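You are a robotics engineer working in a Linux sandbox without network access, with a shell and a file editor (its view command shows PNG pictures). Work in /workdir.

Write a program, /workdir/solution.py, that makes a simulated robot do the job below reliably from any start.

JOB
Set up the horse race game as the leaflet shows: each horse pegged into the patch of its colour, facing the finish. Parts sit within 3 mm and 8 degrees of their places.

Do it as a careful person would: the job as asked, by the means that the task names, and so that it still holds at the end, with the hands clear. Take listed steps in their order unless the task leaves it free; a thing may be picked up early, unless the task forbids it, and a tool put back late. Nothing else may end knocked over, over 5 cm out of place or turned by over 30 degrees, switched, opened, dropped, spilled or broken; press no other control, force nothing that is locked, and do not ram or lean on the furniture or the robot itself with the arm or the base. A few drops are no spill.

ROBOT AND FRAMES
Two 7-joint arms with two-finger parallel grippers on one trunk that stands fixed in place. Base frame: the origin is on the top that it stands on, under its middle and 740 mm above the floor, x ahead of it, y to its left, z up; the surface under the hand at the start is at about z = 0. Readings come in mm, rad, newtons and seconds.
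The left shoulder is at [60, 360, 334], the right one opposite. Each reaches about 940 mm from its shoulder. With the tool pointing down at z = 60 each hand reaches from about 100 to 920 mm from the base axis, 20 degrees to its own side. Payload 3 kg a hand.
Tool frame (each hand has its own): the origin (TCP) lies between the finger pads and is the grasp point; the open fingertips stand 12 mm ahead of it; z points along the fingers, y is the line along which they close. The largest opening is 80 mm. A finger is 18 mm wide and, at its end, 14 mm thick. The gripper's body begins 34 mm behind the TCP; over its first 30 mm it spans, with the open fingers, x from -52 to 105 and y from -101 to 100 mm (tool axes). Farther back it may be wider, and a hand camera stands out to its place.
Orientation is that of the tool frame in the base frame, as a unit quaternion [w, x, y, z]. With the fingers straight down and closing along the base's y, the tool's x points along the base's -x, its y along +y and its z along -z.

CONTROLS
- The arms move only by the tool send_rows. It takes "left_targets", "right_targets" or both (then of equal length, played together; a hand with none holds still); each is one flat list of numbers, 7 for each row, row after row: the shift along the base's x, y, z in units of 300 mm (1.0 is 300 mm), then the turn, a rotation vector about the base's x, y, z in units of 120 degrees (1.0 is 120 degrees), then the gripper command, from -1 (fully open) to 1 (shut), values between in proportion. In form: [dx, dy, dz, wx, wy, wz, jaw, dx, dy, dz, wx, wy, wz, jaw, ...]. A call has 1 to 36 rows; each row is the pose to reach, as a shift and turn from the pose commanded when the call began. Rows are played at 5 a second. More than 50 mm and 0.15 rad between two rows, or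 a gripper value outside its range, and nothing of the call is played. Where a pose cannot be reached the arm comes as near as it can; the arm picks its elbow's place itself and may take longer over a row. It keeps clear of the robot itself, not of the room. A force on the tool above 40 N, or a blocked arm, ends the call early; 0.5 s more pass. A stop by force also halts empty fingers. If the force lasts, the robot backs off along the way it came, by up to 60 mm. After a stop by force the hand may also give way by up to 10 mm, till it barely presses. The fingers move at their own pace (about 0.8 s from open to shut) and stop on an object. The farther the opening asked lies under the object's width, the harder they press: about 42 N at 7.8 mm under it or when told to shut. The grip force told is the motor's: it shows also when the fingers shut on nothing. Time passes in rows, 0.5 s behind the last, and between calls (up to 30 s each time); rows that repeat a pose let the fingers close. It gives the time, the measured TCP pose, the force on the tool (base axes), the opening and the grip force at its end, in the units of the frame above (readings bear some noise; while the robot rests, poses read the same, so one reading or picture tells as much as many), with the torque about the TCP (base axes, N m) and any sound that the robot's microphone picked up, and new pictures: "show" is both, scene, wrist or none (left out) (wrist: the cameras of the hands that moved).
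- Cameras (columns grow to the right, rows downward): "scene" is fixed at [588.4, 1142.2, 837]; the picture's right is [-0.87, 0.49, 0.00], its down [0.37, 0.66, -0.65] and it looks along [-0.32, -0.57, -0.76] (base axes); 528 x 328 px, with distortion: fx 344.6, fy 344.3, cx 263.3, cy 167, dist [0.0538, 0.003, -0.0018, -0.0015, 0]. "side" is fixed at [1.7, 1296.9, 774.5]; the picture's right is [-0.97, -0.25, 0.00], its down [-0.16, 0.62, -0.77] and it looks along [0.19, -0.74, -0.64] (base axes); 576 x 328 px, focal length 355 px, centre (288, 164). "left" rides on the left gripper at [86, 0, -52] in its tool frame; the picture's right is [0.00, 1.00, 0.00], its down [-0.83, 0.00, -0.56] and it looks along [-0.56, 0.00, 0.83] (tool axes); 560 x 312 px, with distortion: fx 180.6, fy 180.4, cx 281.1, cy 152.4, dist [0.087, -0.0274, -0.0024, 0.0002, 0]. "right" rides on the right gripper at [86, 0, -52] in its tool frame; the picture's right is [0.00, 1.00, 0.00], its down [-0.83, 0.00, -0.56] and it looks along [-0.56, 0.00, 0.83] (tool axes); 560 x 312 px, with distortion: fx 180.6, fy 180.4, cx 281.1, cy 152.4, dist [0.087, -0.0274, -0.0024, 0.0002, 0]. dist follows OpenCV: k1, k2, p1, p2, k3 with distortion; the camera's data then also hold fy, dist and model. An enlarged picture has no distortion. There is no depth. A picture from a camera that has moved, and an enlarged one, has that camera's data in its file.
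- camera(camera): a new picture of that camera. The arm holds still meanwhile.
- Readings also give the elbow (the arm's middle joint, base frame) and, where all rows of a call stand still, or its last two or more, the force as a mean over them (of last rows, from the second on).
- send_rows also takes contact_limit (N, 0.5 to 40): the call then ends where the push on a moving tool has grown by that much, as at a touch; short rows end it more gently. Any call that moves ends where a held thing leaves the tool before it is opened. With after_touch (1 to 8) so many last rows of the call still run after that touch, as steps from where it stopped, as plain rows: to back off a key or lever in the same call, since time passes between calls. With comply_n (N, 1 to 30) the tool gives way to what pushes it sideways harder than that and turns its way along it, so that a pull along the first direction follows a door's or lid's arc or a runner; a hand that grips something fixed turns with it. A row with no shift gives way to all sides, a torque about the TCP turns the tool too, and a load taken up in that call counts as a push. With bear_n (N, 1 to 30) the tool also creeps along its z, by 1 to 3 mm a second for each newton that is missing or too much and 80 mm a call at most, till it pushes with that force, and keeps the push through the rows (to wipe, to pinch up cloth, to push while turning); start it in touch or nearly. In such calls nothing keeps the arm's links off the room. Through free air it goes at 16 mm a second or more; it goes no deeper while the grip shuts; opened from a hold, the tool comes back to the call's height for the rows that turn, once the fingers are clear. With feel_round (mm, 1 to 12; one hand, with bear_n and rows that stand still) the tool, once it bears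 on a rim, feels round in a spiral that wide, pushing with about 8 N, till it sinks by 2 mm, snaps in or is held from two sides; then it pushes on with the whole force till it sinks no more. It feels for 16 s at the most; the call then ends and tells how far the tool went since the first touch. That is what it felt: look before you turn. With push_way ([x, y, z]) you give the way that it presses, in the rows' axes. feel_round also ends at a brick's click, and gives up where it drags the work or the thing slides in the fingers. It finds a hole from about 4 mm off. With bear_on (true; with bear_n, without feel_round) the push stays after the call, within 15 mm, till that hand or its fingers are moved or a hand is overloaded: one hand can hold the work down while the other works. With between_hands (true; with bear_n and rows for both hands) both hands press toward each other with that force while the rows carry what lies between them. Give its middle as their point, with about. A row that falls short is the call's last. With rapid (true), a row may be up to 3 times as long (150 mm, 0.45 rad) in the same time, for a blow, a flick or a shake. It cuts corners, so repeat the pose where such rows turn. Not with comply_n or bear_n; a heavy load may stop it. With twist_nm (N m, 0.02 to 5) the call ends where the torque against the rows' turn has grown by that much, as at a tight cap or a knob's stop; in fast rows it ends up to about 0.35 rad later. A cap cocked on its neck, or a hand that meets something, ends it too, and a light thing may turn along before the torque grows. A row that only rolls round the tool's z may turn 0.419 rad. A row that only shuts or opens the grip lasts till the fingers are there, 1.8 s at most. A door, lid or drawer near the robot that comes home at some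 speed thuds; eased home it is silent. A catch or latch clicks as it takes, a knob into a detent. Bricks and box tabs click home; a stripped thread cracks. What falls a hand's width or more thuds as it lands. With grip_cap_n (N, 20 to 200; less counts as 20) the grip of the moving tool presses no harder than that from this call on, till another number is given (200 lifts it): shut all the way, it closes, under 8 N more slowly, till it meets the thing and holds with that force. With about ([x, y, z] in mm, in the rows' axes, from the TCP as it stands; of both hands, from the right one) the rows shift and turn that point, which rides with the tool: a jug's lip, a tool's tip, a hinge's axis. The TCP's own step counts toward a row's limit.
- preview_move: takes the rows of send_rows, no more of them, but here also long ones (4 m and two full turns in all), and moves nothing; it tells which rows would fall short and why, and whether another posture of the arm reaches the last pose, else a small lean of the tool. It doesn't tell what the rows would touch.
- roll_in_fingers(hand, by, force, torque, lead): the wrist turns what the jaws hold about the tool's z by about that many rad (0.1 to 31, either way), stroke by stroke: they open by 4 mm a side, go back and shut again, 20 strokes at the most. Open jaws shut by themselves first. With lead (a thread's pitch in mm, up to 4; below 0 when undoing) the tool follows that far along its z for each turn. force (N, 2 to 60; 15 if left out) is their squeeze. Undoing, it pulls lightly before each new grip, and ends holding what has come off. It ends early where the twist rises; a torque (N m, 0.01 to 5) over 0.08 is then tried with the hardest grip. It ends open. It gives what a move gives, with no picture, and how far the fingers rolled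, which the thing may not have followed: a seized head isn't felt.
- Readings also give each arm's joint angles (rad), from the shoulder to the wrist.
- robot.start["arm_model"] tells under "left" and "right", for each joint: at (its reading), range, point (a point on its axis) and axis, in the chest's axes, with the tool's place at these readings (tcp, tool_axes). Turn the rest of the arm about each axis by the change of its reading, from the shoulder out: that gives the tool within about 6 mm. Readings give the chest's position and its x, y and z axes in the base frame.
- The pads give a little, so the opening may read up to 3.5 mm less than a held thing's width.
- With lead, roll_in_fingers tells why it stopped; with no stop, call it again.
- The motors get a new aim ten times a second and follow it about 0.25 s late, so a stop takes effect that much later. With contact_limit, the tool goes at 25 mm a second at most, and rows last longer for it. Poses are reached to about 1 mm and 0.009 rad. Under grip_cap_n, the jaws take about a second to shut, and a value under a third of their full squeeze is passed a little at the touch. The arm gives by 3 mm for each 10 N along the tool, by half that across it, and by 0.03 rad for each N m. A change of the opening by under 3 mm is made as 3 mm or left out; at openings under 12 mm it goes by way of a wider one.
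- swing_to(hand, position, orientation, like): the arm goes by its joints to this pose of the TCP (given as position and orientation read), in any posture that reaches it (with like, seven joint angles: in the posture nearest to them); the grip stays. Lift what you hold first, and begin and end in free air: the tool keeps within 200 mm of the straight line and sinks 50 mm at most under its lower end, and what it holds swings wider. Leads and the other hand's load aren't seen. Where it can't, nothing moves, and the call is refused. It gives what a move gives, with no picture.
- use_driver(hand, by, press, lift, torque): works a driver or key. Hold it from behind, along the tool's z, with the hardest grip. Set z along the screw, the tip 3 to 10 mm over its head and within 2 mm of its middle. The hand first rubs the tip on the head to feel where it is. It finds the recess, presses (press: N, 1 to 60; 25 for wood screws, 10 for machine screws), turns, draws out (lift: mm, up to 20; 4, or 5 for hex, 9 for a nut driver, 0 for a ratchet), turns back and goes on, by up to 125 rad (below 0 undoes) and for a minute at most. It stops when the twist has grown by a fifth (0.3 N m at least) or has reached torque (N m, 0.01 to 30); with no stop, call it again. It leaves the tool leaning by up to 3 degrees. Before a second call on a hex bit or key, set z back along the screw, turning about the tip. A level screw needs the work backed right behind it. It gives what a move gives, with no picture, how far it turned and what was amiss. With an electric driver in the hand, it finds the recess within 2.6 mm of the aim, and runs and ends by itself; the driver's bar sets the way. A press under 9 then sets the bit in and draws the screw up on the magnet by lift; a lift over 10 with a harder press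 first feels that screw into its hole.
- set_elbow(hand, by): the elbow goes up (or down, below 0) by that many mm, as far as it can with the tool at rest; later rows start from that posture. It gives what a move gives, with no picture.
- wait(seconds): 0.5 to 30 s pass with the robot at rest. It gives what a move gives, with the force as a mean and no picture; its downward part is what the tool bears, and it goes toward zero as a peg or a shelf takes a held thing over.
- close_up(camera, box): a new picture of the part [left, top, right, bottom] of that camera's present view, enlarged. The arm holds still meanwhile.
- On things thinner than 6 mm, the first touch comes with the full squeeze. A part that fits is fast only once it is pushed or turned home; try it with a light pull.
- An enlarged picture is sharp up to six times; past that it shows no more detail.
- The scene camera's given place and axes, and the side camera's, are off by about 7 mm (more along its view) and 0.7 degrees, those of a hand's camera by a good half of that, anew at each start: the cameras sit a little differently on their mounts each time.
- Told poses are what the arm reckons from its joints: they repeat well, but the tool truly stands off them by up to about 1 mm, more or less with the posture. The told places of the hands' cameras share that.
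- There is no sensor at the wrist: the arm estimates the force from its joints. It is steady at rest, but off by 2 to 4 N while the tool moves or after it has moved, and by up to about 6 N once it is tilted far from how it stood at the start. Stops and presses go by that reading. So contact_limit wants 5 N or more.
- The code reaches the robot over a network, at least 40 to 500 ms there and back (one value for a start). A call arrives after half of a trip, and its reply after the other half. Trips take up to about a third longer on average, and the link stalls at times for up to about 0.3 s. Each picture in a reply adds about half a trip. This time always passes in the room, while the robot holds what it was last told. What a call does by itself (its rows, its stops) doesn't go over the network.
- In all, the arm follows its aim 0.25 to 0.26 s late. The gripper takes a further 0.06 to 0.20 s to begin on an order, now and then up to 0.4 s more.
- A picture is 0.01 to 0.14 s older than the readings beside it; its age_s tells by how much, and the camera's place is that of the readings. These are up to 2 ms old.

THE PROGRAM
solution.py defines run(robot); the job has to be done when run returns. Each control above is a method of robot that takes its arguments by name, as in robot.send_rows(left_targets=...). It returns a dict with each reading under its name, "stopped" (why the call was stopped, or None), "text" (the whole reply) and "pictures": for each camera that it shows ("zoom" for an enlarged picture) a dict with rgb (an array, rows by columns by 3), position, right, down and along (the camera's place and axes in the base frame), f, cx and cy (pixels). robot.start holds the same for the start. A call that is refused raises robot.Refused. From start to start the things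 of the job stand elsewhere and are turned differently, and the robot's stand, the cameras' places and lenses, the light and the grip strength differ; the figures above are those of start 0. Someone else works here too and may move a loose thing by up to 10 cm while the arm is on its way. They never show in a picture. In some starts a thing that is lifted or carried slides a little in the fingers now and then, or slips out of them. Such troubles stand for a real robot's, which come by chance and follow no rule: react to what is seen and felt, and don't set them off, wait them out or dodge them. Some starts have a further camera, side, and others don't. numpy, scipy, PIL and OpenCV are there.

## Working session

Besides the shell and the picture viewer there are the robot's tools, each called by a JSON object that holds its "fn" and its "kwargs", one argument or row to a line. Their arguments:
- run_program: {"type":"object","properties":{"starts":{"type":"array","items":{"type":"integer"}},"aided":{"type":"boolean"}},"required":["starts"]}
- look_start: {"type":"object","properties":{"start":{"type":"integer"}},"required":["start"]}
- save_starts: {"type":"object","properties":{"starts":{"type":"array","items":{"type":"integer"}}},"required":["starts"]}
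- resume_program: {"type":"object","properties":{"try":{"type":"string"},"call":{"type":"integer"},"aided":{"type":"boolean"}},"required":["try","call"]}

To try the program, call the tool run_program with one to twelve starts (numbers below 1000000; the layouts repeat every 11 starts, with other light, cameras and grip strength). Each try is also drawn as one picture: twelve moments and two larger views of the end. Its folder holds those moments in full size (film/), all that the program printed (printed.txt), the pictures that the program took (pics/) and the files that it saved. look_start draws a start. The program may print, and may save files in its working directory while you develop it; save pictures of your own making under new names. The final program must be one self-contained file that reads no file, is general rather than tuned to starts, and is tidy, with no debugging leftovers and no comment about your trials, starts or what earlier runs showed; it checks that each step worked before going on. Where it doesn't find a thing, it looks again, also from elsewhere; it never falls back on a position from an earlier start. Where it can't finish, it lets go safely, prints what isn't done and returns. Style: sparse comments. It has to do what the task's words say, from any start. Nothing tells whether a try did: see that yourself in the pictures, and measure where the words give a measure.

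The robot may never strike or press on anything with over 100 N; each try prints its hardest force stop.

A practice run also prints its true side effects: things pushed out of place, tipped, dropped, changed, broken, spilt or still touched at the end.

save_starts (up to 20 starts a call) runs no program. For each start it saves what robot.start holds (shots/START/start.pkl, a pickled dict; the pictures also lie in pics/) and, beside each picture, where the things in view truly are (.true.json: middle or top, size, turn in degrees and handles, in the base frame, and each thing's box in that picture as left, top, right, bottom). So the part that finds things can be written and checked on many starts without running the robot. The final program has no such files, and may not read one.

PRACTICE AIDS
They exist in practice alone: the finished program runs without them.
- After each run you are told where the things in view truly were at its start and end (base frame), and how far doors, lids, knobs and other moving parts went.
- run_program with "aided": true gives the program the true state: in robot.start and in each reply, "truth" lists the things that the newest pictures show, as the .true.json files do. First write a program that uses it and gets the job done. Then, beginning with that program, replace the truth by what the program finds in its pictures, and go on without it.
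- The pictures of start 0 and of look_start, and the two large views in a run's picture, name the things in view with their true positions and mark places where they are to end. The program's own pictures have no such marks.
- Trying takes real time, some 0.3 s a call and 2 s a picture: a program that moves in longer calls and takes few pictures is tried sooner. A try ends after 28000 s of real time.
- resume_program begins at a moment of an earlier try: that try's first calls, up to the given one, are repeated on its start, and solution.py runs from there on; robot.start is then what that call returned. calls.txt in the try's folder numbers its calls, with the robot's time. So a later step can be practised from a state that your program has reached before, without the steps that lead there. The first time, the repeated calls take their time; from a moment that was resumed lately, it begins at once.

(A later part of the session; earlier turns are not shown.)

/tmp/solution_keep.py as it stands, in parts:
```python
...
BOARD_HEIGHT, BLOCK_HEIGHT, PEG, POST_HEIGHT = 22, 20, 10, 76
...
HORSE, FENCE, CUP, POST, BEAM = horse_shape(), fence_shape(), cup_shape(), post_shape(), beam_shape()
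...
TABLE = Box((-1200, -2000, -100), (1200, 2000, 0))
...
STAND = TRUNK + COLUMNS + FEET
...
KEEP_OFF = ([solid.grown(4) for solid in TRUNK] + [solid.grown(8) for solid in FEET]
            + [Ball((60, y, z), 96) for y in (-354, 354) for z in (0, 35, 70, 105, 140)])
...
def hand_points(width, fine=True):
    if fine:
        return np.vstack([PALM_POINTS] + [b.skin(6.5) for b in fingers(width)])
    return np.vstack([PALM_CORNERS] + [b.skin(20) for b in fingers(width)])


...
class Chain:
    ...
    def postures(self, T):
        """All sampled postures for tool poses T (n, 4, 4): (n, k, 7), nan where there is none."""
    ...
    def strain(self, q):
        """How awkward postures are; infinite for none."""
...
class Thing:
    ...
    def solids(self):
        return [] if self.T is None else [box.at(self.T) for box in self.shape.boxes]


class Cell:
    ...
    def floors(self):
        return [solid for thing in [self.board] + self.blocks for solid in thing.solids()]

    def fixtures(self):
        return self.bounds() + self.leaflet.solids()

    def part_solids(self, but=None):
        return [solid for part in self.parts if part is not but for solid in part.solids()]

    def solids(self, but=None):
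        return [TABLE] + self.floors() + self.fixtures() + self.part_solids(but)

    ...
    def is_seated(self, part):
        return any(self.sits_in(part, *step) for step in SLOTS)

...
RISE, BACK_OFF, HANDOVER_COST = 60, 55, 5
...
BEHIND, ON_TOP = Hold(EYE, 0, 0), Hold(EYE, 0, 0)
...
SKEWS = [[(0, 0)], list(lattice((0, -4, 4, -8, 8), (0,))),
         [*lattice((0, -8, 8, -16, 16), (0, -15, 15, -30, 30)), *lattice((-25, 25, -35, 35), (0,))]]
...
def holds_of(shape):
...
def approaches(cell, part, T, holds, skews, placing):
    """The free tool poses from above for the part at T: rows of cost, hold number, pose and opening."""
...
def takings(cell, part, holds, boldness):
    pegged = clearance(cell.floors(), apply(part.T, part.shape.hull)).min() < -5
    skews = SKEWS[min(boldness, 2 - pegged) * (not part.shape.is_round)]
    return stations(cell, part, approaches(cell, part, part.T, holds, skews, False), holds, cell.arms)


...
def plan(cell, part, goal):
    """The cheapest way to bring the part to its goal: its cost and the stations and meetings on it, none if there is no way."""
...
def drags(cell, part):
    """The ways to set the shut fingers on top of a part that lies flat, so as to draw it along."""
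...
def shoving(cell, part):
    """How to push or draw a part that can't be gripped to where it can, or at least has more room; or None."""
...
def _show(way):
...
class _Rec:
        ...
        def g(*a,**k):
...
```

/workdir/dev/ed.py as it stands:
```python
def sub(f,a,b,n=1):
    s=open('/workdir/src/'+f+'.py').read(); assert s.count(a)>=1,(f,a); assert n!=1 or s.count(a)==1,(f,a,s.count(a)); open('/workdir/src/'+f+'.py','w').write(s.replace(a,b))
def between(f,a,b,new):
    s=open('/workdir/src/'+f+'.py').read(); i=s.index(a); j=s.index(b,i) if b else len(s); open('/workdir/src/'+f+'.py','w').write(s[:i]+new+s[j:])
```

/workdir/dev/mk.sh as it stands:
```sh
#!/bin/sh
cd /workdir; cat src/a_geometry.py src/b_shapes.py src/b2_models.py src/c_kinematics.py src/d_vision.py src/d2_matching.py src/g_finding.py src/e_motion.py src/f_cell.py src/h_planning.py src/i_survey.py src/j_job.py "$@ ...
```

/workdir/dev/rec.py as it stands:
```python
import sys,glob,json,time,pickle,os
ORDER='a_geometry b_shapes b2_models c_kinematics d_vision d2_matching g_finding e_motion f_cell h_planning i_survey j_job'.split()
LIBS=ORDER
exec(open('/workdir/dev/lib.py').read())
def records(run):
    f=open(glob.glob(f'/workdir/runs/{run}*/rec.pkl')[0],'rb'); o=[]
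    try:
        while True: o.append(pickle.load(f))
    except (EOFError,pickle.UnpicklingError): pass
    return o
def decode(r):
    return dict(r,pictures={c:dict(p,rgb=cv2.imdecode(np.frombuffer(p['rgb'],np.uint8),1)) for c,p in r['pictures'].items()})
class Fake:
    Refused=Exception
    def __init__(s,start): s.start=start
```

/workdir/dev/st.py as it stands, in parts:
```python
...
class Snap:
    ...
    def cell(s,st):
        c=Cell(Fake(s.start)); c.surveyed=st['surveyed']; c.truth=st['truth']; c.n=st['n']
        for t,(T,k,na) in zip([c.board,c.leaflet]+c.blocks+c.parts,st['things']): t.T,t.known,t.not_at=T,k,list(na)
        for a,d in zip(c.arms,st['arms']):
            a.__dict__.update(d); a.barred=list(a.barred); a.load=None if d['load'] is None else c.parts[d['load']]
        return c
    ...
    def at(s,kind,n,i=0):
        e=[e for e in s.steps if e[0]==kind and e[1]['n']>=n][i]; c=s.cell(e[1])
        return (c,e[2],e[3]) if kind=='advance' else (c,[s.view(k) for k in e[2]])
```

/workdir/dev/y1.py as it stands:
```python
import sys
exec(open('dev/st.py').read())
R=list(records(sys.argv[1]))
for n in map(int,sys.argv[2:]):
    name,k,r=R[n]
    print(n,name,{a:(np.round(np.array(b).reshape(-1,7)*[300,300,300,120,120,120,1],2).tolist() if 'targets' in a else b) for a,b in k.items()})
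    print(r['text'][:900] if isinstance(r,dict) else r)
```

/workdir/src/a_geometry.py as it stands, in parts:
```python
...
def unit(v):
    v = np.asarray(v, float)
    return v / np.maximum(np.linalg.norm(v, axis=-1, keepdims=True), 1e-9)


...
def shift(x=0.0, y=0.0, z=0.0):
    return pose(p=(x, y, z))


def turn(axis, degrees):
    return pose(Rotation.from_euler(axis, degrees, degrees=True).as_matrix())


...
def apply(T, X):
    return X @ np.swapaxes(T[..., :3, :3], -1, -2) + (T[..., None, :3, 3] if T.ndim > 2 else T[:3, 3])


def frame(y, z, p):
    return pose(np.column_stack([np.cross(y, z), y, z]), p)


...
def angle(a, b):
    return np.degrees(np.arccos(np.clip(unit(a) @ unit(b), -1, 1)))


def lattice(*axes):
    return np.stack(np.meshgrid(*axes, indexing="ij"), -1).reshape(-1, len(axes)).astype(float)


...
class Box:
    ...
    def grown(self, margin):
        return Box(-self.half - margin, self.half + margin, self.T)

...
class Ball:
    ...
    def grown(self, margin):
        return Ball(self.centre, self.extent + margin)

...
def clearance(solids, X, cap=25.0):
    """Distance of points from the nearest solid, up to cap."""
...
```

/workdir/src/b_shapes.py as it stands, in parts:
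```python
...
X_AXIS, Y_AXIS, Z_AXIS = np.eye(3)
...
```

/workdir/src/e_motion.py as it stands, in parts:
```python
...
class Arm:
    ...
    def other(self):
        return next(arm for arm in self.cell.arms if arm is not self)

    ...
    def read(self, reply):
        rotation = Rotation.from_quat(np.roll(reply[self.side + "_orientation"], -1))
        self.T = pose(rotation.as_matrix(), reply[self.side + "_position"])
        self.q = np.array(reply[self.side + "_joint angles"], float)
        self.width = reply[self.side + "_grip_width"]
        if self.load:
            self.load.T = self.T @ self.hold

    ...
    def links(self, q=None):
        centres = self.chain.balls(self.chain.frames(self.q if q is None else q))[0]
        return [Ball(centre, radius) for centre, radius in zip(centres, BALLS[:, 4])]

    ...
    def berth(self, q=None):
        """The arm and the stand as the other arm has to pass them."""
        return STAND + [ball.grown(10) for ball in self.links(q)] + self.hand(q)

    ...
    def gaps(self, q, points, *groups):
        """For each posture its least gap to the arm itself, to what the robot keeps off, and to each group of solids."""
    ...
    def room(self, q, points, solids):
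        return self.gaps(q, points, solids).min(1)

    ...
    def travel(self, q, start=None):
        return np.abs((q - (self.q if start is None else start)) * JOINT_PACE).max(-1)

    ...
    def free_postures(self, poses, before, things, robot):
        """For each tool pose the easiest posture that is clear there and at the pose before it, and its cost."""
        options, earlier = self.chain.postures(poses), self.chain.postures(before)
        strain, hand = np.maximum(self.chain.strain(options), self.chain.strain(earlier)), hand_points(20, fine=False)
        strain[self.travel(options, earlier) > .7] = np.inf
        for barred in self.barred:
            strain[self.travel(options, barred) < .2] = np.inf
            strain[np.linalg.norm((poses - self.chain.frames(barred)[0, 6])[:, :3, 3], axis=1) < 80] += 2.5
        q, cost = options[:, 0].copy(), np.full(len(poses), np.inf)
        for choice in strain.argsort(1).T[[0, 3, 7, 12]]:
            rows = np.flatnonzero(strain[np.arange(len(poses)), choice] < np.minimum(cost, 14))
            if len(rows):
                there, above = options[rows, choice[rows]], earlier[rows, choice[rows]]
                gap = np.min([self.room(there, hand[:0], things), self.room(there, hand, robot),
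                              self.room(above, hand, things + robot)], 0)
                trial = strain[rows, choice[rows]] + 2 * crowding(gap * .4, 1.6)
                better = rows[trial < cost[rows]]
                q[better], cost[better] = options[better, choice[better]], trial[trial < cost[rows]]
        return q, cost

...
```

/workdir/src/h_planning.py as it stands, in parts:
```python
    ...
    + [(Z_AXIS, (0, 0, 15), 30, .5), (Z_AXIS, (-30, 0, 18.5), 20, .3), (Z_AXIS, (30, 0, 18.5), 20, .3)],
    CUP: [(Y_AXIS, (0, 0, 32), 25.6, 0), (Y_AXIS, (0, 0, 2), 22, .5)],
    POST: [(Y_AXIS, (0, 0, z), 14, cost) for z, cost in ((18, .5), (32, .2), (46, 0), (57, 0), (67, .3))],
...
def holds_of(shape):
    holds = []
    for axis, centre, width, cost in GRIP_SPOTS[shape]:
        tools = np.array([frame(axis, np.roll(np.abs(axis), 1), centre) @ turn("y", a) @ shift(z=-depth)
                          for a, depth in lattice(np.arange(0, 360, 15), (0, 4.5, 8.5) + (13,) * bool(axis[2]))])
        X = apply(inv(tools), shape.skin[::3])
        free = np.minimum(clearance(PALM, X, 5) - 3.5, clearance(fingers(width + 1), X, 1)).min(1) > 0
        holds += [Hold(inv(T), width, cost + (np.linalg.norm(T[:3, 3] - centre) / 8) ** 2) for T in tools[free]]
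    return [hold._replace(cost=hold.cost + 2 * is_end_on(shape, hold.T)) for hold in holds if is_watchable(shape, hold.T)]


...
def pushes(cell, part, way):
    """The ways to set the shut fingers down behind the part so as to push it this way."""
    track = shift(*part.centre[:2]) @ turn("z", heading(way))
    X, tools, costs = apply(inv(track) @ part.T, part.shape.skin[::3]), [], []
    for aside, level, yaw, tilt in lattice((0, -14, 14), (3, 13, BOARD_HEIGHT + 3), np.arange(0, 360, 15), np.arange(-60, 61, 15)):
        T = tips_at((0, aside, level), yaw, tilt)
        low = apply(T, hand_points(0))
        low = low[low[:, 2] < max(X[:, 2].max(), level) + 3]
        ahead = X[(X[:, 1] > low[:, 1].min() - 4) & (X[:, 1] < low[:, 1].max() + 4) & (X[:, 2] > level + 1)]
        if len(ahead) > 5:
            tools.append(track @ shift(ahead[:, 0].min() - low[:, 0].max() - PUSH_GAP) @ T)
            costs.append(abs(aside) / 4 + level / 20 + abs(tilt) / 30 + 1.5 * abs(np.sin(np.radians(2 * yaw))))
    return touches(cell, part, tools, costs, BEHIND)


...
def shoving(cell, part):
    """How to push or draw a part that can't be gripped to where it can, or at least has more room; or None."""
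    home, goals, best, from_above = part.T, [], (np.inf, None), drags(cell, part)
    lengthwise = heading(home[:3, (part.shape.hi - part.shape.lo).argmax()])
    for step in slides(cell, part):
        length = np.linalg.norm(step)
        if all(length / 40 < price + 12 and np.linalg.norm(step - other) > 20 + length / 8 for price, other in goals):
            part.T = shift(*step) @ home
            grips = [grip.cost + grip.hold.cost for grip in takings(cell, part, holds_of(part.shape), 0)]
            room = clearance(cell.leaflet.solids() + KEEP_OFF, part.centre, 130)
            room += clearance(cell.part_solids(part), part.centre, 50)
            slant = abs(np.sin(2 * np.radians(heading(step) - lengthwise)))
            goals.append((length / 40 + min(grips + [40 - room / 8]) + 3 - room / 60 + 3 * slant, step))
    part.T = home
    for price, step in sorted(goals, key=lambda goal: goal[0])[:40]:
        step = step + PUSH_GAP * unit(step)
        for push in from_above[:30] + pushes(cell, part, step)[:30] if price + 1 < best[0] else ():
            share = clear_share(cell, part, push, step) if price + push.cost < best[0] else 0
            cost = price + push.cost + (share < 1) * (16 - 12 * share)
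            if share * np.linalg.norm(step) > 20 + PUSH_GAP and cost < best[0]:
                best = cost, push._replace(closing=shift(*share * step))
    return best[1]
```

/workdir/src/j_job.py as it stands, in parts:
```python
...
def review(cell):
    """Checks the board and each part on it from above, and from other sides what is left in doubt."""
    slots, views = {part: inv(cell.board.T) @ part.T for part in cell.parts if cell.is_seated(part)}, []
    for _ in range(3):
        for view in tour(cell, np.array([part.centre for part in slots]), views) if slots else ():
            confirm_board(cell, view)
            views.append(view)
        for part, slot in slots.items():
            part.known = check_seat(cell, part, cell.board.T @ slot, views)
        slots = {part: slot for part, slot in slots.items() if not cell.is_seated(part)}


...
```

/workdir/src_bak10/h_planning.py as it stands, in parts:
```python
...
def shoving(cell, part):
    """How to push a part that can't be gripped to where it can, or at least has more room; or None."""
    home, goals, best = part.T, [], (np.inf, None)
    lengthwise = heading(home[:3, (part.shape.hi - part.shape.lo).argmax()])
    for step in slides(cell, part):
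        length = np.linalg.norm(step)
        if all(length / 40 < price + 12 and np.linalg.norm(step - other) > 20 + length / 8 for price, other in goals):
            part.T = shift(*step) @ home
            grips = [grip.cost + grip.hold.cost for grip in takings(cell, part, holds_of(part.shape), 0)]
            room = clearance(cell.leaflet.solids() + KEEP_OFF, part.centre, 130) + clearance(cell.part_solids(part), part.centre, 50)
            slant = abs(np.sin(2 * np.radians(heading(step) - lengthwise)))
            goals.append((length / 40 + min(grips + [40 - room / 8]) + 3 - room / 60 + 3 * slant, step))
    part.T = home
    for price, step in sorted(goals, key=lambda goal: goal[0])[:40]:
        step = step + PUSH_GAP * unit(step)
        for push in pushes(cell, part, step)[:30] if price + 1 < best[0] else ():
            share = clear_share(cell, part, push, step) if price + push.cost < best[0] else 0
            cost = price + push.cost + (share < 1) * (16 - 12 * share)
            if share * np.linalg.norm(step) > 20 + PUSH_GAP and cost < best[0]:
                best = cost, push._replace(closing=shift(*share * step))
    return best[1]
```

```bash
cd /workdir; cat > /tmp/e.py <<'E'
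exec(open('/workdir/dev/ed.py').read())
sub('h_planning','CUP: [(Y_AXIS, (0, 0, 32), 25.6, 0), (Y_AXIS, (0, 0, 2), 22, .5)],','CUP: [(Y_AXIS, (0, 0, 32), 25.6, 0), (Y_AXIS, (0, 0, 2), 22, .5), (Z_AXIS, (0, 0, 15), 50, 2)],')
sub('h_planning','''        tools = np.array([frame(axis, np.roll(np.abs(axis), 1), centre) @ turn("y", a) @ shift(z=-depth)
                          for a, depth in lattice(np.arange(0, 360, 15), (0, 4.5, 8.5) + (13,) * bool(axis[2]))])
''','''        pitches = [0] if shape.is_round and axis[2] else np.arange(0, 360, 15)
        tools = np.array([frame(axis, np.roll(np.abs(axis), 1), centre) @ turn("y", pitch) @ shift(z=-depth)
                          for pitch, depth in lattice(pitches, (0, 4.5, 8.5) + (13,) * bool(axis[2]))])
''')
E
python3 /tmp/e.py; grep -n "symmetries" src/b_shapes.py; cat > /tmp/l.py <<'E'
exec(open('/workdir/dev/st.py').read())
for run,ns in (('048_start1439',(397,416,455,470)),('049_start1549',(369,392))):
  S=Snap(run)
  for n in ns:
    c,name,slot=S.at('advance',n)
    cup=[p for p in c.parts if p.shape is CUP][0]
    for a in c.arms: a.barred=[]
    sts=takings(c,cup,holds_of(CUP),2)
    print(run,c.n,cup.centre,cup.T[:3,2]*10,len(sts),_show(plan(c,cup,c.board.T@slot)))
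    for st in sts[:3]: print('   ',_show((0,[st])),st.T[:3,2]*10,st.q*10)
E
python3 /tmp/l.py; grep -n "SHOVE\|shoved\|rows\|NO WAY\|found post" runs/049_start1540/log.txt | tail -40 | cut -c1-170
```

```text
111:        self.symmetries = np.array([turn("z", 360 * k / turns) for k in range(turns)])
135:        return np.linalg.norm(apply(first @ self.symmetries, ends) - apply(second, ends), axis=-1).max(1).min()
048_start1439 397 [ 46.3 232.3  11.7] [-10.    0.3   0.5] 0 NO WAY
048_start1439 416 [ 39.3 230.3  11.7] [10.  -0.8  0.5] 0 NO WAY
048_start1439 455 [ 95.  260.6  11.7] [-7.3 -6.8  0.5] 0 NO WAY
048_start1439 470 [116.2 285.9  11.7] [-5.9 -8.1  0.5] 0 NO WAY
049_start1549 369 [  3.9 181.9  11.7] [9.1 4.1 0.5] 3 11.7 [l c4.6 tilt33 roll-0 at[ 7.  0. -2.] w22+14] <meet [297. 400. 187.] w26> [r c0.3 tilt15 roll0 at[-0.  0. 32.] w26+7]
    0.0 [l c4.6 tilt33 roll-0 at[ 7.  0. -2.] w22+14] [ 5.   2.2 -8.4] [  6.1   8.3  11.6  28.4 -13.5  12.6   4.3]
    0.0 [l c4.9 tilt33 roll0 at[-7.  0. -2.] w22+14] [ 5.   2.2 -8.4] [  6.1   8.3  11.6  28.4 -13.5  12.6 -27.1]
    0.0 [l c5.0 tilt15 roll3 at[-8.  0. 15.] w50+14] [-0.6  2.6 -9.6] [ 18.8   4.8  -3.1  26.7 -24.8  -3.4 -33.6]
049_start1549 392 [  7.5 174.   11.7] [9.  4.3 0.5] 3 13.1 [r c4.0 tilt12 roll0 at[8. 0. 4.] w22+14] <meet [300. 372. 177.] w26> [l c1.4 tilt45 roll0 at[ 3.  0. 35.] w26+7]
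    0.0 [r c4.0 tilt12 roll0 at[8. 0. 4.] w22+14] [-1.9 -0.9 -9.8] [  4.6  12.7  11.5  20.8 -12.6   9.9 -12.5]
    0.0 [r c3.3 tilt30 roll3 at[-8.  0. 15.] w50+14] [-1.7  4.7 -8.6] [  9.2   7.6   5.5  20.9 -24.5   0.9 -14.7]
    0.0 [r c2.8 tilt30 roll3 at[-13.   0.  15.] w50+14] [-1.7  4.7 -8.6] [  9.1   7.5   5.6  21.  -24.5   0.8 -14.8]
390: 532 1190.2  611  found post [497.2 270.    8. ] tilt 92 0 
391: 532 1190.2  636  plan post [497.2 270.    8. ] NO WAY
394: 532 1190.2  655 SHOVE post [497.2 270.    8. ] left tilt 15 [489.  329.   26.9] [  26.8 -114.9    0. ]
396: 539 1234.9  655    rows l 6 [495.2 300.6  27.8] F [-2.1  1.5  5.3] w 0.0  the force on the tool changed by as much as was a
397: 541 1237.4  655   shoved to [503.6 242.8   8. ] 
404: 551 1246.2  657  found post [499.7 265.4   8. ] tilt 92 0 
405: 551 1246.2  682  plan post [499.7 265.4   8. ] NO WAY
408: 551 1246.2  698 SHOVE post [499.7 265.4   8. ] left tilt 15 [497.2 322.3  26.9] [  21.3 -148.5    0. ]
410: 558 1292.0  698    rows l 7 [506.  262.7  28.1] F [-0.8 -0.1  4.5] w 0.0  the force on the tool changed by as much as was a
411: 560 1294.5  698   shoved to [508.6 205.5   8. ] 
420: 568 1303.0  701  found post [501.  245.2   8. ] tilt 92 0 
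421: 568 1303.0  726  plan post [501.  245.2   8. ] NO WAY
424: 568 1303.0  742 SHOVE post [501.  245.2   8. ] left tilt 15 [498.5 302.2  26.9] [  15.6 -108.9    0. ]
426: 575 1348.2  742    rows l 6 [507.1 240.6  28.6] F [-0.2 -0.3  3.5] w 0.0  the force on the tool changed by as much as was a
427: 577 1350.7  742   shoved to [510.  184.6   8. ] 
434: 585 1359.1  744  found post [505.  226.5   8. ] tilt 92 0 
435: 585 1359.1  769  plan post [505.  226.5   8. ] NO WAY
446: 595 1397.5  796  found post [504.7 226.9   8. ] tilt 92 0 
447: 595 1397.5  821  plan post [504.7 226.9   8. ] NO WAY
458: 605 1436.5  848  found post [505.3 226.6   8. ] tilt 92 0 
459: 605 1436.5  873  plan post [505.3 226.6   8. ] NO WAY
471: 615 1475.6  899  found post [504.7 226.8   8. ] tilt 92 0 
500: 620 1501.3  927  plan post [504.7 226.8   8. ] NO WAY
511: 630 1541.5  954  found post [505.2 226.2   8. ] tilt 92 0 
512: 630 1541.5  979  plan post [505.2 226.2   8. ] NO WAY
522: 640 1579.3  987  found post [505.1 226.8   8. ] tilt 92 0 
523: 640 1579.3 1011  plan post [505.1 226.8   8. ] NO WAY
534: 650 1617.6 1019  found post [505.6 226.8   8. ] tilt 92 0 
563: 655 1623.4 1045  plan post [505.6 226.8   8. ] NO WAY
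574: 665 1663.6 1072  found post [505.3 226.3   8. ] tilt 92 0 
575: 665 1663.6 1096  plan post [505.3 226.3   8. ] NO WAY
585: 675 1701.5 1104  found post [504.8 226.8   8. ] tilt 92 0 
586: 675 1701.5 1128  plan post [504.8 226.8   8. ] NO WAY
597: 685 1740.5 1136  found post [505.4 226.8   8. ] tilt 92 0 
626: 690 1746.9 1163  plan post [505.4 226.8   8. ] NO WAY
637: 700 1785.9 1189  found post [505.5 226.8   8. ] tilt 92 0 
638: 700 1785.9 1214  plan post [505.5 226.8   8. ] NO WAY
648: 710 1824.5 1221  found post [505.6 226.8   8. ] tilt 92 0 
649: 710 1824.5 1247  plan post [505.6 226.8   8. ] NO WAY
661: 722 1868.9 1273  found post [505.6 227.    8. ] tilt 92 0 
```

```bash
cd /workdir; cat > /tmp/l.py <<'E'
exec(open('/workdir/dev/st.py').read())
S=Snap('048_start1439')
c,name,slot=S.at('advance',397)
cup=[p for p in c.parts if p.shape is CUP][0]
holds=[h for h in holds_of(CUP) if h.width==50]
found=approaches(c,cup,cup.T,holds,SKEWS[0],False)
a=c.arms[1]
for cost,i,T,op in found:
    if T[1,2]<.4: continue
    q=a.chain.postures(T[None])[0]; e=a.chain.postures((shift(z=RISE)@T)[None])[0]
    st=np.maximum(a.chain.strain(q),a.chain.strain(e)); st[a.travel(q,e)>.7]=np.inf
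    o=np.argsort(st)[:np.isfinite(st).sum()]
    robot=a.other.berth(a.other.rest); hand=hand_points(20,fine=False)
    print(T[:3,3],T[:3,2]*10)
    print(st[o]); print(a.room(q[o],hand,robot)); print(a.room(e[o],hand,robot+c.solids(cup)))
    print(a.gaps(e[o][:4],hand,STAND,[b.grown(10) for b in a.other.links(a.other.rest)]))
E
python3 /tmp/l.py | head -40
```

```text
[ 46.5 228.   19.1] [-0.3  5.  -8.6]
[0.4 0.4 0.4 0.4 0.4 0.4 0.4 0.5 0.5 0.6 0.6 0.8 0.8 1.3 1.3 1.7 1.7 1.9 2.  2.2 2.2 3.7 3.8 3.8 4.6 4.6 4.9 5.1 5.4 5.4 5.4 5.9]
[-33.7 -30.1 -37.2 -24.9 -41.4 -20.7 -46.1 -24.7 -51.6 -23.7 -44.  -14.9 -37.7  -0.3 -37.1   8.4 -45.2 -54.1   1.6 -19.9   8.4   8.4   8.4   8.4   8.4  -0.3   8.4  -0.3 -19.9 -14.9 -37.1 -54.1]
[-37.2 -33.3 -40.4 -27.8 -41.4 -20.5 -46.1 -16.2 -45.7 -19.5 -30.5 -14.8  -7.4  -0.3   7.6   7.6  -2.4 -51.2   7.6   7.6   7.6 -13.6 -13.6   7.6   7.6  -0.3   7.6  -0.3   7.6 -14.8   7.6 -51.2]
[[155.5 -37.2 -33.2  25. ]
 [155.2 -33.3 -29.3  25. ]
 [155.8 -40.4 -36.1  25. ]
 [154.9 -27.8 -23.8  25. ]]
[ 46.6 225.8  23. ] [-0.3  5.  -8.6]
[0.4 0.4 0.4 0.4 0.4 0.4 0.4 0.4 0.5 0.5 0.6 0.8 0.8 1.3 1.3 1.7 1.7 1.9 2.  2.2 2.2 3.7 3.8 3.8 4.5 4.6 5.  5.  5.4 5.4 5.4 6. ]
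[-35.9 -32.3 -39.4 -27.1 -43.6 -21.5 -48.4 -26.1 -53.8 -25.8 -43.  -17.2 -33.8  -2.5 -33.2  11.2 -43.7 -55.4   1.1 -17.2  11.2  11.2  11.2  11.2  11.2  -2.5  11.2  -2.5 -17.2 -33.2 -17.2 -55.4]
[-39.7 -35.7 -39.5 -30.2 -43.6 -23.  -48.4 -16.9 -45.5 -21.  -29.5 -16.9  -6.4  -2.5  10.   10.   -0.7 -48.1   9.5  10.   10.  -15.1  10.  -15.1  10.   -2.5  10.   -2.5 -16.9  10.   10.  -48.1]
[[155.7 -39.7 -35.7  25. ]
 [155.3 -35.7 -31.7  25. ]
 [156.  -39.5 -35.5  25. ]
 [155.  -30.2 -26.2  25. ]]
```

```bash
cd /workdir; cat > /tmp/t.py <<'E'
exec(open('/workdir/dev/st.py').read())
out=[]
for run in ('049_start1541','049_start1546','049_start1549','049_start1548'):
  S=Snap(run); seen=set(); t=time.process_time()
  for e in S.steps:
    if e[0]!='advance': continue
    key=(e[2],e[3].tobytes())
    if key in seen or e[1]['n']>400: continue
    seen.add(key); c=S.cell(e[1])
    ps=[p for p in c.parts if p.name==e[2] and p.known and not c.is_seated(p)]
    if ps: out.append(f'{run} {e[1]["n"]} {e[2]} '+_show(plan(c,ps[0],c.board.T@e[3])))
  print(run,round(time.process_time()-t,1))
open(sys.argv[1],'w').write('\n'.join(out)+'\n')
E
python3 /tmp/t.py /tmp/before.txt; cat > /tmp/e.py <<'E'
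exec(open('/workdir/dev/ed.py').read())
sub('e_motion','''        strain[self.travel(options, earlier) > .7] = np.inf
''','''        strain[self.travel(options, earlier) > .7] = np.inf
        strain[clearance(KEEP_OFF, apply(np.hstack([poses, before]).reshape(-1, 2, 4, 4), hand)).min((1, 2)) < 4] = np.inf
''')
sub('e_motion','[[0, 3, 7, 12]]','[[0, 3, 7, 11, 15, 20, 26]]')
E
python3 /tmp/e.py; sed -n '/^def apply/,/^def /p' src/a_geometry.py; sed -n '/^def clearance/,/^def /p' src/b_shapes.py src/a_geometry.py;  python3 /tmp/t.py /tmp/after.txt; diff /tmp/before.txt /tmp/after.txt | cut -c1-200 | head -40
```

```text
049_start1541 21.5
049_start1546 28.3
049_start1549 26.3
049_start1548 38.1
def apply(T, X):
    return X @ np.swapaxes(T[..., :3, :3], -1, -2) + (T[..., None, :3, 3] if T.ndim > 2 else T[:3, 3])


def frame(y, z, p):
def clearance(solids, X, cap=25.0):
    """Distance of points from the nearest solid, up to cap."""
    flat = X.reshape(-1, 3)
    gap = np.full(len(flat), float(cap))
    lo, hi = flat.min(0, initial=np.inf) - cap, flat.max(0, initial=-np.inf) + cap
    for solid in solids:
        if (solid.centre - solid.extent < hi).all() and (solid.centre + solid.extent > lo).all():
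            near = (np.abs(flat - solid.centre) < solid.extent + cap).all(1)
            gap[near] = np.minimum(gap[near], solid.distance(flat[near]))
    return gap.reshape(X.shape[:-1])


def hidden(solids, X, eye):
049_start1541 21.6
049_start1546 23.9
049_start1549 25.3
049_start1548 37.6
16c16
< 049_start1546 282 purple horse 6.1 [l c2.0 tilt45 roll0 at[10.  0. 24.] w10+14] [l c3.7 tilt45 roll0 at[10.  0. 24.] w10+7]
---
> 049_start1546 282 purple horse 6.0 [l c2.0 tilt45 roll0 at[10.  0. 24.] w10+14] [l c3.5 tilt45 roll0 at[10.  0. 24.] w10+7]
```

```bash
cd /workdir; cat > /tmp/e.py <<'E'
exec(open('/workdir/dev/ed.py').read())
sub('e_motion','np.hstack([poses, before]).reshape(-1, 2, 4, 4)','np.stack([poses, before], 1)')
E
python3 /tmp/e.py; cat > /tmp/l.py <<'E'
exec(open('/workdir/dev/st.py').read())
for run,ns,shape in (('048_start1439',(397,416,455,470),CUP),('049_start1549',(369,392),CUP),('049_start1540',(532,585),POST)):
  S=Snap(run)
  for n in ns:
    c,name,slot=S.at('advance',n)
    cup=[p for p in c.parts if p.shape is shape and not c.is_seated(p)][0]
    for a in c.arms: a.barred=[]
    sts=takings(c,cup,holds_of(shape),2)
    print(run,c.n,cup.centre,cup.T[:3,2]*10,len(sts),_show(plan(c,cup,c.board.T@slot)))
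    for st in sts[:2]: print('   ',_show((0,[st])),st.T[:3,2]*10,st.q*10)
print(c.leaflet.T,[b.T[:3,3] for b in c.blocks],c.board.T[:3,3],[(s.centre,s.half) for s in c.leaflet.solids()])
E
python3 /tmp/l.py; ls runs/049_start1540/film | tail -3
```

```text
048_start1439 397 [ 46.3 232.3  11.7] [-10.    0.3   0.5] 2 14.9 [r c4.5 tilt30 roll3 at[-8.  0. 15.] w50+14] <meet [475. 373. 255.] w26> [l c1.8 tilt30 roll0 at[-0.  0. 32.] w26+7]
    0.0 [r c4.5 tilt30 roll3 at[-8.  0. 15.] w50+14] [-0.3  5.  -8.6] [  7.    9.3   7.6  20.5 -20.8   3.6  15.7]
    0.0 [r c3.5 tilt30 roll3 at[-13.   0.  15.] w50+14] [-0.3  5.  -8.6] [  6.9   9.2   7.7  20.6 -20.7   3.6  15.7]
048_start1439 416 [ 39.3 230.3  11.7] [10.  -0.8  0.5] 0 NO WAY
048_start1439 455 [ 95.  260.6  11.7] [-7.3 -6.8  0.5] 0 NO WAY
048_start1439 470 [116.2 285.9  11.7] [-5.9 -8.1  0.5] 0 NO WAY
049_start1549 369 [  3.9 181.9  11.7] [9.1 4.1 0.5] 5 11.7 [l c4.6 tilt33 roll-0 at[ 7.  0. -2.] w22+14] <meet [297. 400. 187.] w26> [r c0.3 tilt15 roll0 at[-0.  0. 32.] w26+7]
    0.0 [l c4.6 tilt33 roll-0 at[ 7.  0. -2.] w22+14] [ 5.   2.2 -8.4] [  6.1   8.3  11.6  28.4 -13.5  12.6   4.3]
    0.0 [l c4.9 tilt33 roll0 at[-7.  0. -2.] w22+14] [ 5.   2.2 -8.4] [  6.1   8.3  11.6  28.4 -13.5  12.6 -27.1]
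049_start1549 392 [  7.5 174.   11.7] [9.  4.3 0.5] 2 13.7 [r c3.3 tilt30 roll3 at[-8.  0. 15.] w50+14] <meet [480. 375. 184.] w26> [l c1.7 tilt45 roll0 at[-0.  0. 32.] w26+7]
    0.0 [r c3.3 tilt30 roll3 at[-8.  0. 15.] w50+14] [-1.7  4.7 -8.6] [  9.2   7.6   5.5  20.9 -24.5   0.9 -14.7]
    0.0 [r c2.8 tilt30 roll3 at[-13.   0.  15.] w50+14] [-1.7  4.7 -8.6] [  9.1   7.5   5.6  21.  -24.5   0.8 -14.8]
049_start1540 532 [497.2 270.    8. ] [-2.4  9.7 -0.3] 0 NO WAY
049_start1540 585 [505.  226.5   8. ] [-1.7  9.8 -0.3] 0 NO WAY
[[  1.    0.   -0.  519.6]
 [ -0.    1.   -0.  481.4]
 [  0.    0.    1.    0.7]
 [  0.    0.    0.    1. ]] [array([327.3, 780.3,  20. ]), array([368.8, 196.6,  20. ])] [319.1 469.   22. ] [(array([600.6, 480.4, 127.5]), array([150., 210.,  12.])), (array([616.1, 480.2,   2.7]), array([ 96.5, 210. ,   2. ])), (array([651.1, 479.8,  63.2]), array([ 61.5, 210. ,  62.5]))]
09_1303s.png
10_1574s.png
11_1903s.png
```

```bash
cd /workdir; cat > /tmp/l.py <<'E'
exec(open('/workdir/dev/st.py').read())
S=Snap('049_start1540')
c,name,slot=S.at('advance',585)
p=[p for p in c.parts if p.shape is POST and not c.is_seated(p)][0]
print([(o.name,o.centre,o.known) for o in c.parts if o.T is not None and not c.is_seated(o)],[(b.T[:2,:2].round(2).tolist(),b.shape.lo,b.shape.hi) for b in c.blocks])
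for z in (18,46,67):
  for op in (21,28):
    P=apply(p.T,np.array([0,0,z])); d=p.T[:3,2]
    T=frame(unit(np.cross(Z_AXIS,d)),-Z_AXIS,P*[1,1,0]+[0,0,14.5])
    for TT in (T,T@turn('z',180)):
        X=apply(TT,hand_points(op))
        print(z,op,P,clearance([TABLE],X).min(),clearance(c.floors(),X).min(),clearance(c.fixtures(),X).min(),clearance(c.part_solids(p),X).min())
E
python3 /tmp/l.py; python3 -c "
import cv2
a=cv2.imread('/workdir/runs/049_start1540/film/11_1903s.png'); print(a.shape); cv2.imwrite('/workdir/dev/g.png',a)"
```

```text
[('post', array([505. , 226.5,   8. ]), True), ('beam', array([350.4, 102.3,  13. ]), True)] [([[-0.0, 1.0], [-1.0, -0.0]], array([ -87.5, -105. ,  -20. ]), array([ 87.5, 105. ,   0. ])), ([[0.04, -1.0], [1.0, 0.04]], array([ -65., -120.,  -20.]), array([ 65., 120.,   0.]))]
18 21 [508.5 206.8   8.6] 2.5 -7.734505821622761 25.0 25.0
18 21 [508.5 206.8   8.6] 2.5 -7.734505821622761 12.213662907541703 25.0
18 28 [508.5 206.8   8.6] 2.5 -8.501744848167155 25.0 25.0
18 28 [508.5 206.8   8.6] 2.5 -8.501744848167155 12.213662907541703 25.0
46 21 [503.6 234.4   7.8] 2.5 -8.501743075745637 -1.4205854343939563 25.0
46 21 [503.6 234.4   7.8] 2.5 -8.501743075745637 -4.295154817738455 25.0
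46 28 [503.6 234.4   7.8] 2.5 -8.501735816718288 -1.4205854343939563 25.0
46 28 [503.6 234.4   7.8] 2.5 -8.501735816718288 -4.295154817738455 25.0
67 21 [500.  255.1   7.2] 2.5 -8.501741624209448 -11.95322275819665 25.0
67 21 [500.  255.1   7.2] 2.5 -8.501741624209448 -11.991602619190253 24.1127615077689
67 28 [500.  255.1   7.2] 2.5 -8.5017343651821 -11.95322275819665 25.0
67 28 [500.  255.1   7.2] 2.5 -8.5017343651821 -11.991602619190253 24.1127615077689
(400, 640, 3)
```

View /workdir/dev/g.png

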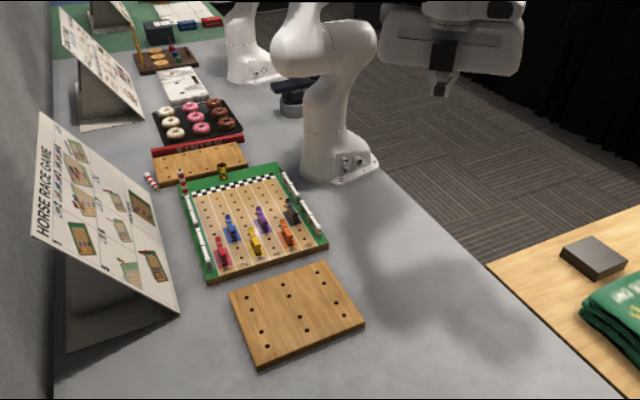

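```bash
cd /workdir; cat > /tmp/e.py <<'E'
exec(open('/workdir/dev/ed.py').read())
sub('h_planning','''    for aside, level, yaw, tilt in lattice((0, -14, 14), (3, 13, BOARD_HEIGHT + 3), np.arange(0, 360, 15), np.arange(-60, 61, 15)):
''','''    levels = [level for level in (3, 8, 14, BOARD_HEIGHT + 3) if X[:, 2].min() - 3 < level < X[:, 2].max() - 5]
    for aside, level, yaw, tilt in lattice((0, -14, 14), levels, np.arange(0, 360, 15), np.arange(-60, 61, 15)):
''')
sub('h_planning','(X[:, 2] > level + 1)]','(X[:, 2] > level + 3)]')
sub('h_planning','home, goals, best, from_above = part.T, [], (np.inf, None), drags(cell, part)','home, goals, best = part.T, [], (np.inf, None)\n    from_above = [] if part.shape is CUP else drags(cell, part)')
sub('j_job','''        for part, slot in slots.items():
            part.known''','''        for part, slot in slots.items() if views else ():
            part.known''')
E
python3 /tmp/e.py; sed -n '/^def lattice/,/^def /p' src/a_geometry.py; cat > /tmp/l.py <<'E'
exec(open('/workdir/dev/st.py').read())
for run,ns,shape in (('049_start1540',(532,585),POST),('048_start1439',(416,),CUP),('049_start1549',(369,),CUP)):
  S=Snap(run)
  for n in ns:
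    c,name,slot=S.at('advance',n)
    p=[p for p in c.parts if p.shape is shape and not c.is_seated(p)][0]
    for a in c.arms: a.barred=[]
    t=time.process_time(); s=shoving(c,p)
    print(run,n,p.centre,s and (s.arm.side,s.hold is ON_TOP,round(angle(s.T[:3,2],-Z_AXIS)),s.T[:3,3],s.closing[:3,3]),round(time.process_time()-t))
E
python3 /tmp/l.py
```

```text
def lattice(*axes):
    return np.stack(np.meshgrid(*axes, indexing="ij"), -1).reshape(-1, len(axes)).astype(float)


def span(lo, hi, step):
049_start1540 532 [497.2 270.    8. ] ('left', False, 15, array([488.4, 331.3,  21.9]), array([  26.8, -114.9,    0. ])) 18
049_start1540 585 [505.  226.5   8. ] ('left', False, 15, array([502.1, 285.9,  21.9]), array([  19. , -132.6,    0. ])) 14
048_start1439 416 [ 39.3 230.3  11.7] ('right', False, 30, array([  4.2, 212. ,  28.9]), array([140. ,  23.6,   0. ])) 46
049_start1549 369 [  3.9 181.9  11.7] ('right', False, 15, array([-46.1, 160.4,  21.9]), array([28.6,  9.1,  0. ])) 55
```

```bash
cd /workdir; awk '$1>=352 && $1<=376' runs/049_start1547/log.txt | cut -c1-200 | head -50; python3 dev/y1.py 049_start1547 367 368 | cut -c1-420 | grep -v "joint\|elbow\|chest\|orientation" | head -50
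```

```text
 352  544.5  371     fit inspect horse 0.78 [-0.5  1.8 -0.3  0.   0.1  0.2] yaw -29.8 tilt 0.1 
 354  550.1  371    closed True 61.0 62
 356  551.2  371     gauge 0.77 0.77 0.77 0.77 0.77 0.77 0.77 0.77 n8 0.77  [-0.   0.4 -0.3] [ 0.3  0.2 -0. ] tilt 0.4 
 356  551.2  371  plan purple horse [135.7 490.8  84. ] 2.2 [l c2.2 tilt15 roll0 at[-1.  0. 25.] w62+7]
 356  551.2  371   place
 358  559.0  376   REFUSED swing_to left [540.1 543.  939.4] it found no way there; nothing moved
 365  570.0  376     gauge 0.79 0.80 0.80 0.80 0.80 0.80 0.80 0.80 n8 0.80  [ 0.2  0.4 -0.2] [ 0.3  0.4 -0.1] tilt 0.3 
 365  570.0  377     fit aim board 0.78 [-0.6  0.4 -0.2  0.2 -0.1  0.2] yaw -89.8 tilt 0.2 
 367  573.5  377     gauge 0.74 0.74 0.74 0.74 0.74 0.74 0.74 0.74 n8 0.74  [ 0.   0.3 -0.2] [0.4 0.1 0.1] tilt 0.5 
 367  573.5  377     fit aim board 0.71 [-0.2 -0.4 -0.4  0.2 -0.1 -0. ] yaw -89.9 tilt 0.2 
 368  576.2  377    rows l 7 [316.9 448.   46.8] F [0.4 0.  1.2] w 61.0  the force on the tool passed its limit at 44 N (t
 369  576.2  377     gauge 0.79 0.54 0.61 0.71 0.75 0.62 0.52 n7 0.79  [ 0.1  0.4 -0.3] [0.2 0.1 0.1] tilt 0.3 
 369  576.2  377    INSERT True -0.1 [ 0.   0.3 -0.2]
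 372  579.3  378     seat purple horse True True 0.81 0.25 0.23 0.25 
 372  579.3  378 REVIEW
367 close_up {'camera': 'left', 'box': [11.039300088619939, 24.902746464909114, 526.3420628439112, 312.0]}
1.11 times; it has an f, cx and cy of its own
368 send_rows {'left_targets': [[-0.12, 0.23, -2.71, -0.02, -0.25, 0.1, 1.0], [-0.24, 0.46, -5.43, -0.04, -0.49, 0.2, 1.0], [-0.24, 0.46, -8.83, -0.04, -0.49, 0.2, 1.0], [-0.24, 0.46, -12.23, -0.04, -0.49, 0.2, 1.0], [-0.24, 0.46, -15.63, -0.04, -0.49, 0.2, 1.0], [-0.24, 0.46, -19.03, -0.04, -0.49, 0.2, 1.0], [-0.24, 0.46, -22.43, -0.04, -0.49, 0.2, 1.0]], 'contact_limit': 6}
t: 576.2
left_position: [316.9, 448.0, 46.8]
left_force: [0.4, 0.0, 1.2]
left_ft_torque: [-0.09, 0.11, -0.12]
left_grip_width: 61.0
left_finger_force: 40.7
right_position: [60.1, -775.7, 401.5]
right_force: [-1.9, -1.5, 1.2]
right_ft_torque: [0.12, -0.22, -0.08]
right_grip_width: 18.1
right_finger_force: 0.0
stops so far: 1, the hardest at 44 N
stopped in row 7 (left hand): the force on the tool passed its limit at 44 N (t
```

```bash
cd /workdir; grep -n "post\|block" runs/049_start1547/log.txt | grep -v "seat post\|tumbled" | cut -c1-210 | head -40
```

```text
10:  68   92.5   22    search block [(1.16, 325, 677, 10), (1.16, 325, 677, 10), (1.16, 325, 677, 10), (0.89, 343, 660, 10), (0.49, 356, 108, 10)]
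11:  68   92.5   24    search block [(0.78, 311, 655, 10), (0.78, 339, 105, 10), (0.78, 339, 105, 10), (0.77, 339, 105, 10), (0.66, 365, 675, 10)]
13:  68   92.5   32    search post [(0.6, 439, 141, 48), (0.57, 434, 91, 48), (0.53, 461, 68, 8), (0.42, 456, 73, 8), (0.38, 493, 656, 8)]
22:  68   92.5   73 stock; missing ['black horse', 'fence', 'fence', 'fence', 'post', 'post'] True
24: 113  153.6   83    search post [(0.51, 441, 140, 48), (0.47, 425, 99, 48), (0.43, 434, 91, 48), (0.38, 299, -38, 8), (0.38, 297, -37, 8)]
27: 113  153.6  106 stock; missing ['black horse', 'fence', 'fence', 'post', 'post'] True
90: 222  314.2  129    search post [(0.77, 434, 142, 48), (0.72, 430, 94, 48), (0.29, 306, -54, 8), (0.28, 389, 73, 8), (0.27, 339, -54, 8)]
125: 241  363.6  336    doubtful block
126: 241  363.6  336    search block [(0.77, 287, 645, 10), (0.77, 287, 645, 10), (0.75, 287, 711, 10), (0.75, 287, 711, 10), (0.74, 342, 700, 10)]
366: 536  935.7  511 ===  post [116. 122.   0.]
367: 536  935.7  517  plan post [434.4 142.3  52. ] 0.2 [r c0.1 tilt0 roll-0 at[-0.  0. 57.] w14+14] [r c0.1 tilt0 roll0 at[-0.  0. 57.] w14+7]
369: 540  946.5  517     fit inspect post 0.41 [-2.6  1.1 -0.2  0.  -0.   0. ] yaw -109.5 tilt 0.3 
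370: 540  946.5  517     fit inspect post 0.37 [-1.2  1.3  0.  -0.   0.  -0. ] yaw 0.0 tilt 0.0 
371: 540  946.5  517 HUNT post
376: 555  957.3  523    search post [(0.57, 431, 146, 48), (0.55, 507, 220, 8), (0.54, 507, 218, 8), (0.19, 467, 131, 8), (0.19, 468, 141, 8)]
378: 555  957.3  553 stock; missing ['post'] True
382: 590 1023.9  562    search post [(0.57, 431, 146, 48), (0.36, 323, -9, 8), (0.35, 348, -9, 8), (0.33, 349, -9, 8), (0.32, 320, -9, 8)]
384: 590 1023.9  591 stock; missing ['post'] True
388: 644 1099.5  603    search post [(0.57, 431, 146, 48), (0.31, 329, -37, 8), (0.3, 348, -37, 8), (0.29, 317, -36, 8), (0.27, 349, -35, 8)]
390: 644 1099.5  632 stock; missing ['post'] True
391: 644 1099.5  632 HALT in pick the post was not found
392: 644 1099.5  632 ===  post [ 116. -122.    0.]
393: 644 1099.5  641  plan post [429.9  94.8  54.3] 0.4 [r c0.2 tilt15 roll-1 at[ 0.  0. 57.] w14+14] [r c0.2 tilt15 roll0 at[ 0.  0. 57.] w14+7]
395: 650 1138.1  641     fit inspect post 0.57 [-1.4  6.1  0.5  0.1  0.2 -0. ] yaw 105.4 tilt 0.7 
398: 654 1143.7  642  plan post [428.1  99.6 117.3] 0.2 [r c0.2 tilt15 roll-0 at[ 0.  0. 55.] w15+7]
435: 669 1157.5  645 ===  post [116. 122.   0.]
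436: 669 1157.5  645 HUNT post
439: 702 1187.7  650    search post [(0.73, 437, 142, 48), (0.48, 476, 138, 8), (0.45, 462, 140, 8)]
442: 702 1187.7  665  found post [462.3 140.4  46.1] tilt 30 1 
443: 702 1187.7  668  plan post [462.3 140.4  46.1] 0.4 [l c0.3 tilt16 roll-5 at[ 0.  0. 57.] w14+14] [l c0.1 tilt15 roll0 at[ 0.  0. 57.] w14+7]
445: 706 1216.5  668     fit inspect post 0.29 [-0.6  3.3 -0.   0.  -0.   4. ] yaw -38.0 tilt 30.0 
446: 706 1216.5  668     fit inspect post 0.33 [-0.8  4.6 -0.   0.   0.   5.2] yaw 55.4 tilt 36.0 
447: 706 1216.5  668 HUNT post
451: 718 1229.7  673    search post [(0.73, 431, 143, 48), (0.32, 313, -59, 8), (0.27, 414, 158, 8), (0.26, 415, 158, 8), (0.24, 314, -65, 8)]
454: 718 1229.7  701  found post [430.7 143.   58.3] tilt 0 0 
455: 718 1229.7  707  plan post [430.7 143.   58.3] 0.2 [r c0.1 tilt0 roll-0 at[-0.  0. 57.] w14+14] [r c0.1 tilt0 roll0 at[-0.  0. 57.] w14+7]
457: 725 1273.0  708     fit inspect post 0.69 [ 0.3  2.5 -0.3  0.1 -0.1  0. ] yaw 77.3 tilt 0.2 
460: 729 1278.6  708  plan post [431.6 144.7 116.8] 0.1 [r c0.1 tilt0 roll0 at[-0.  0. 58.] w15+7]
470: 739 1288.6  709 ===  post [ 116. -122.    0.]
```

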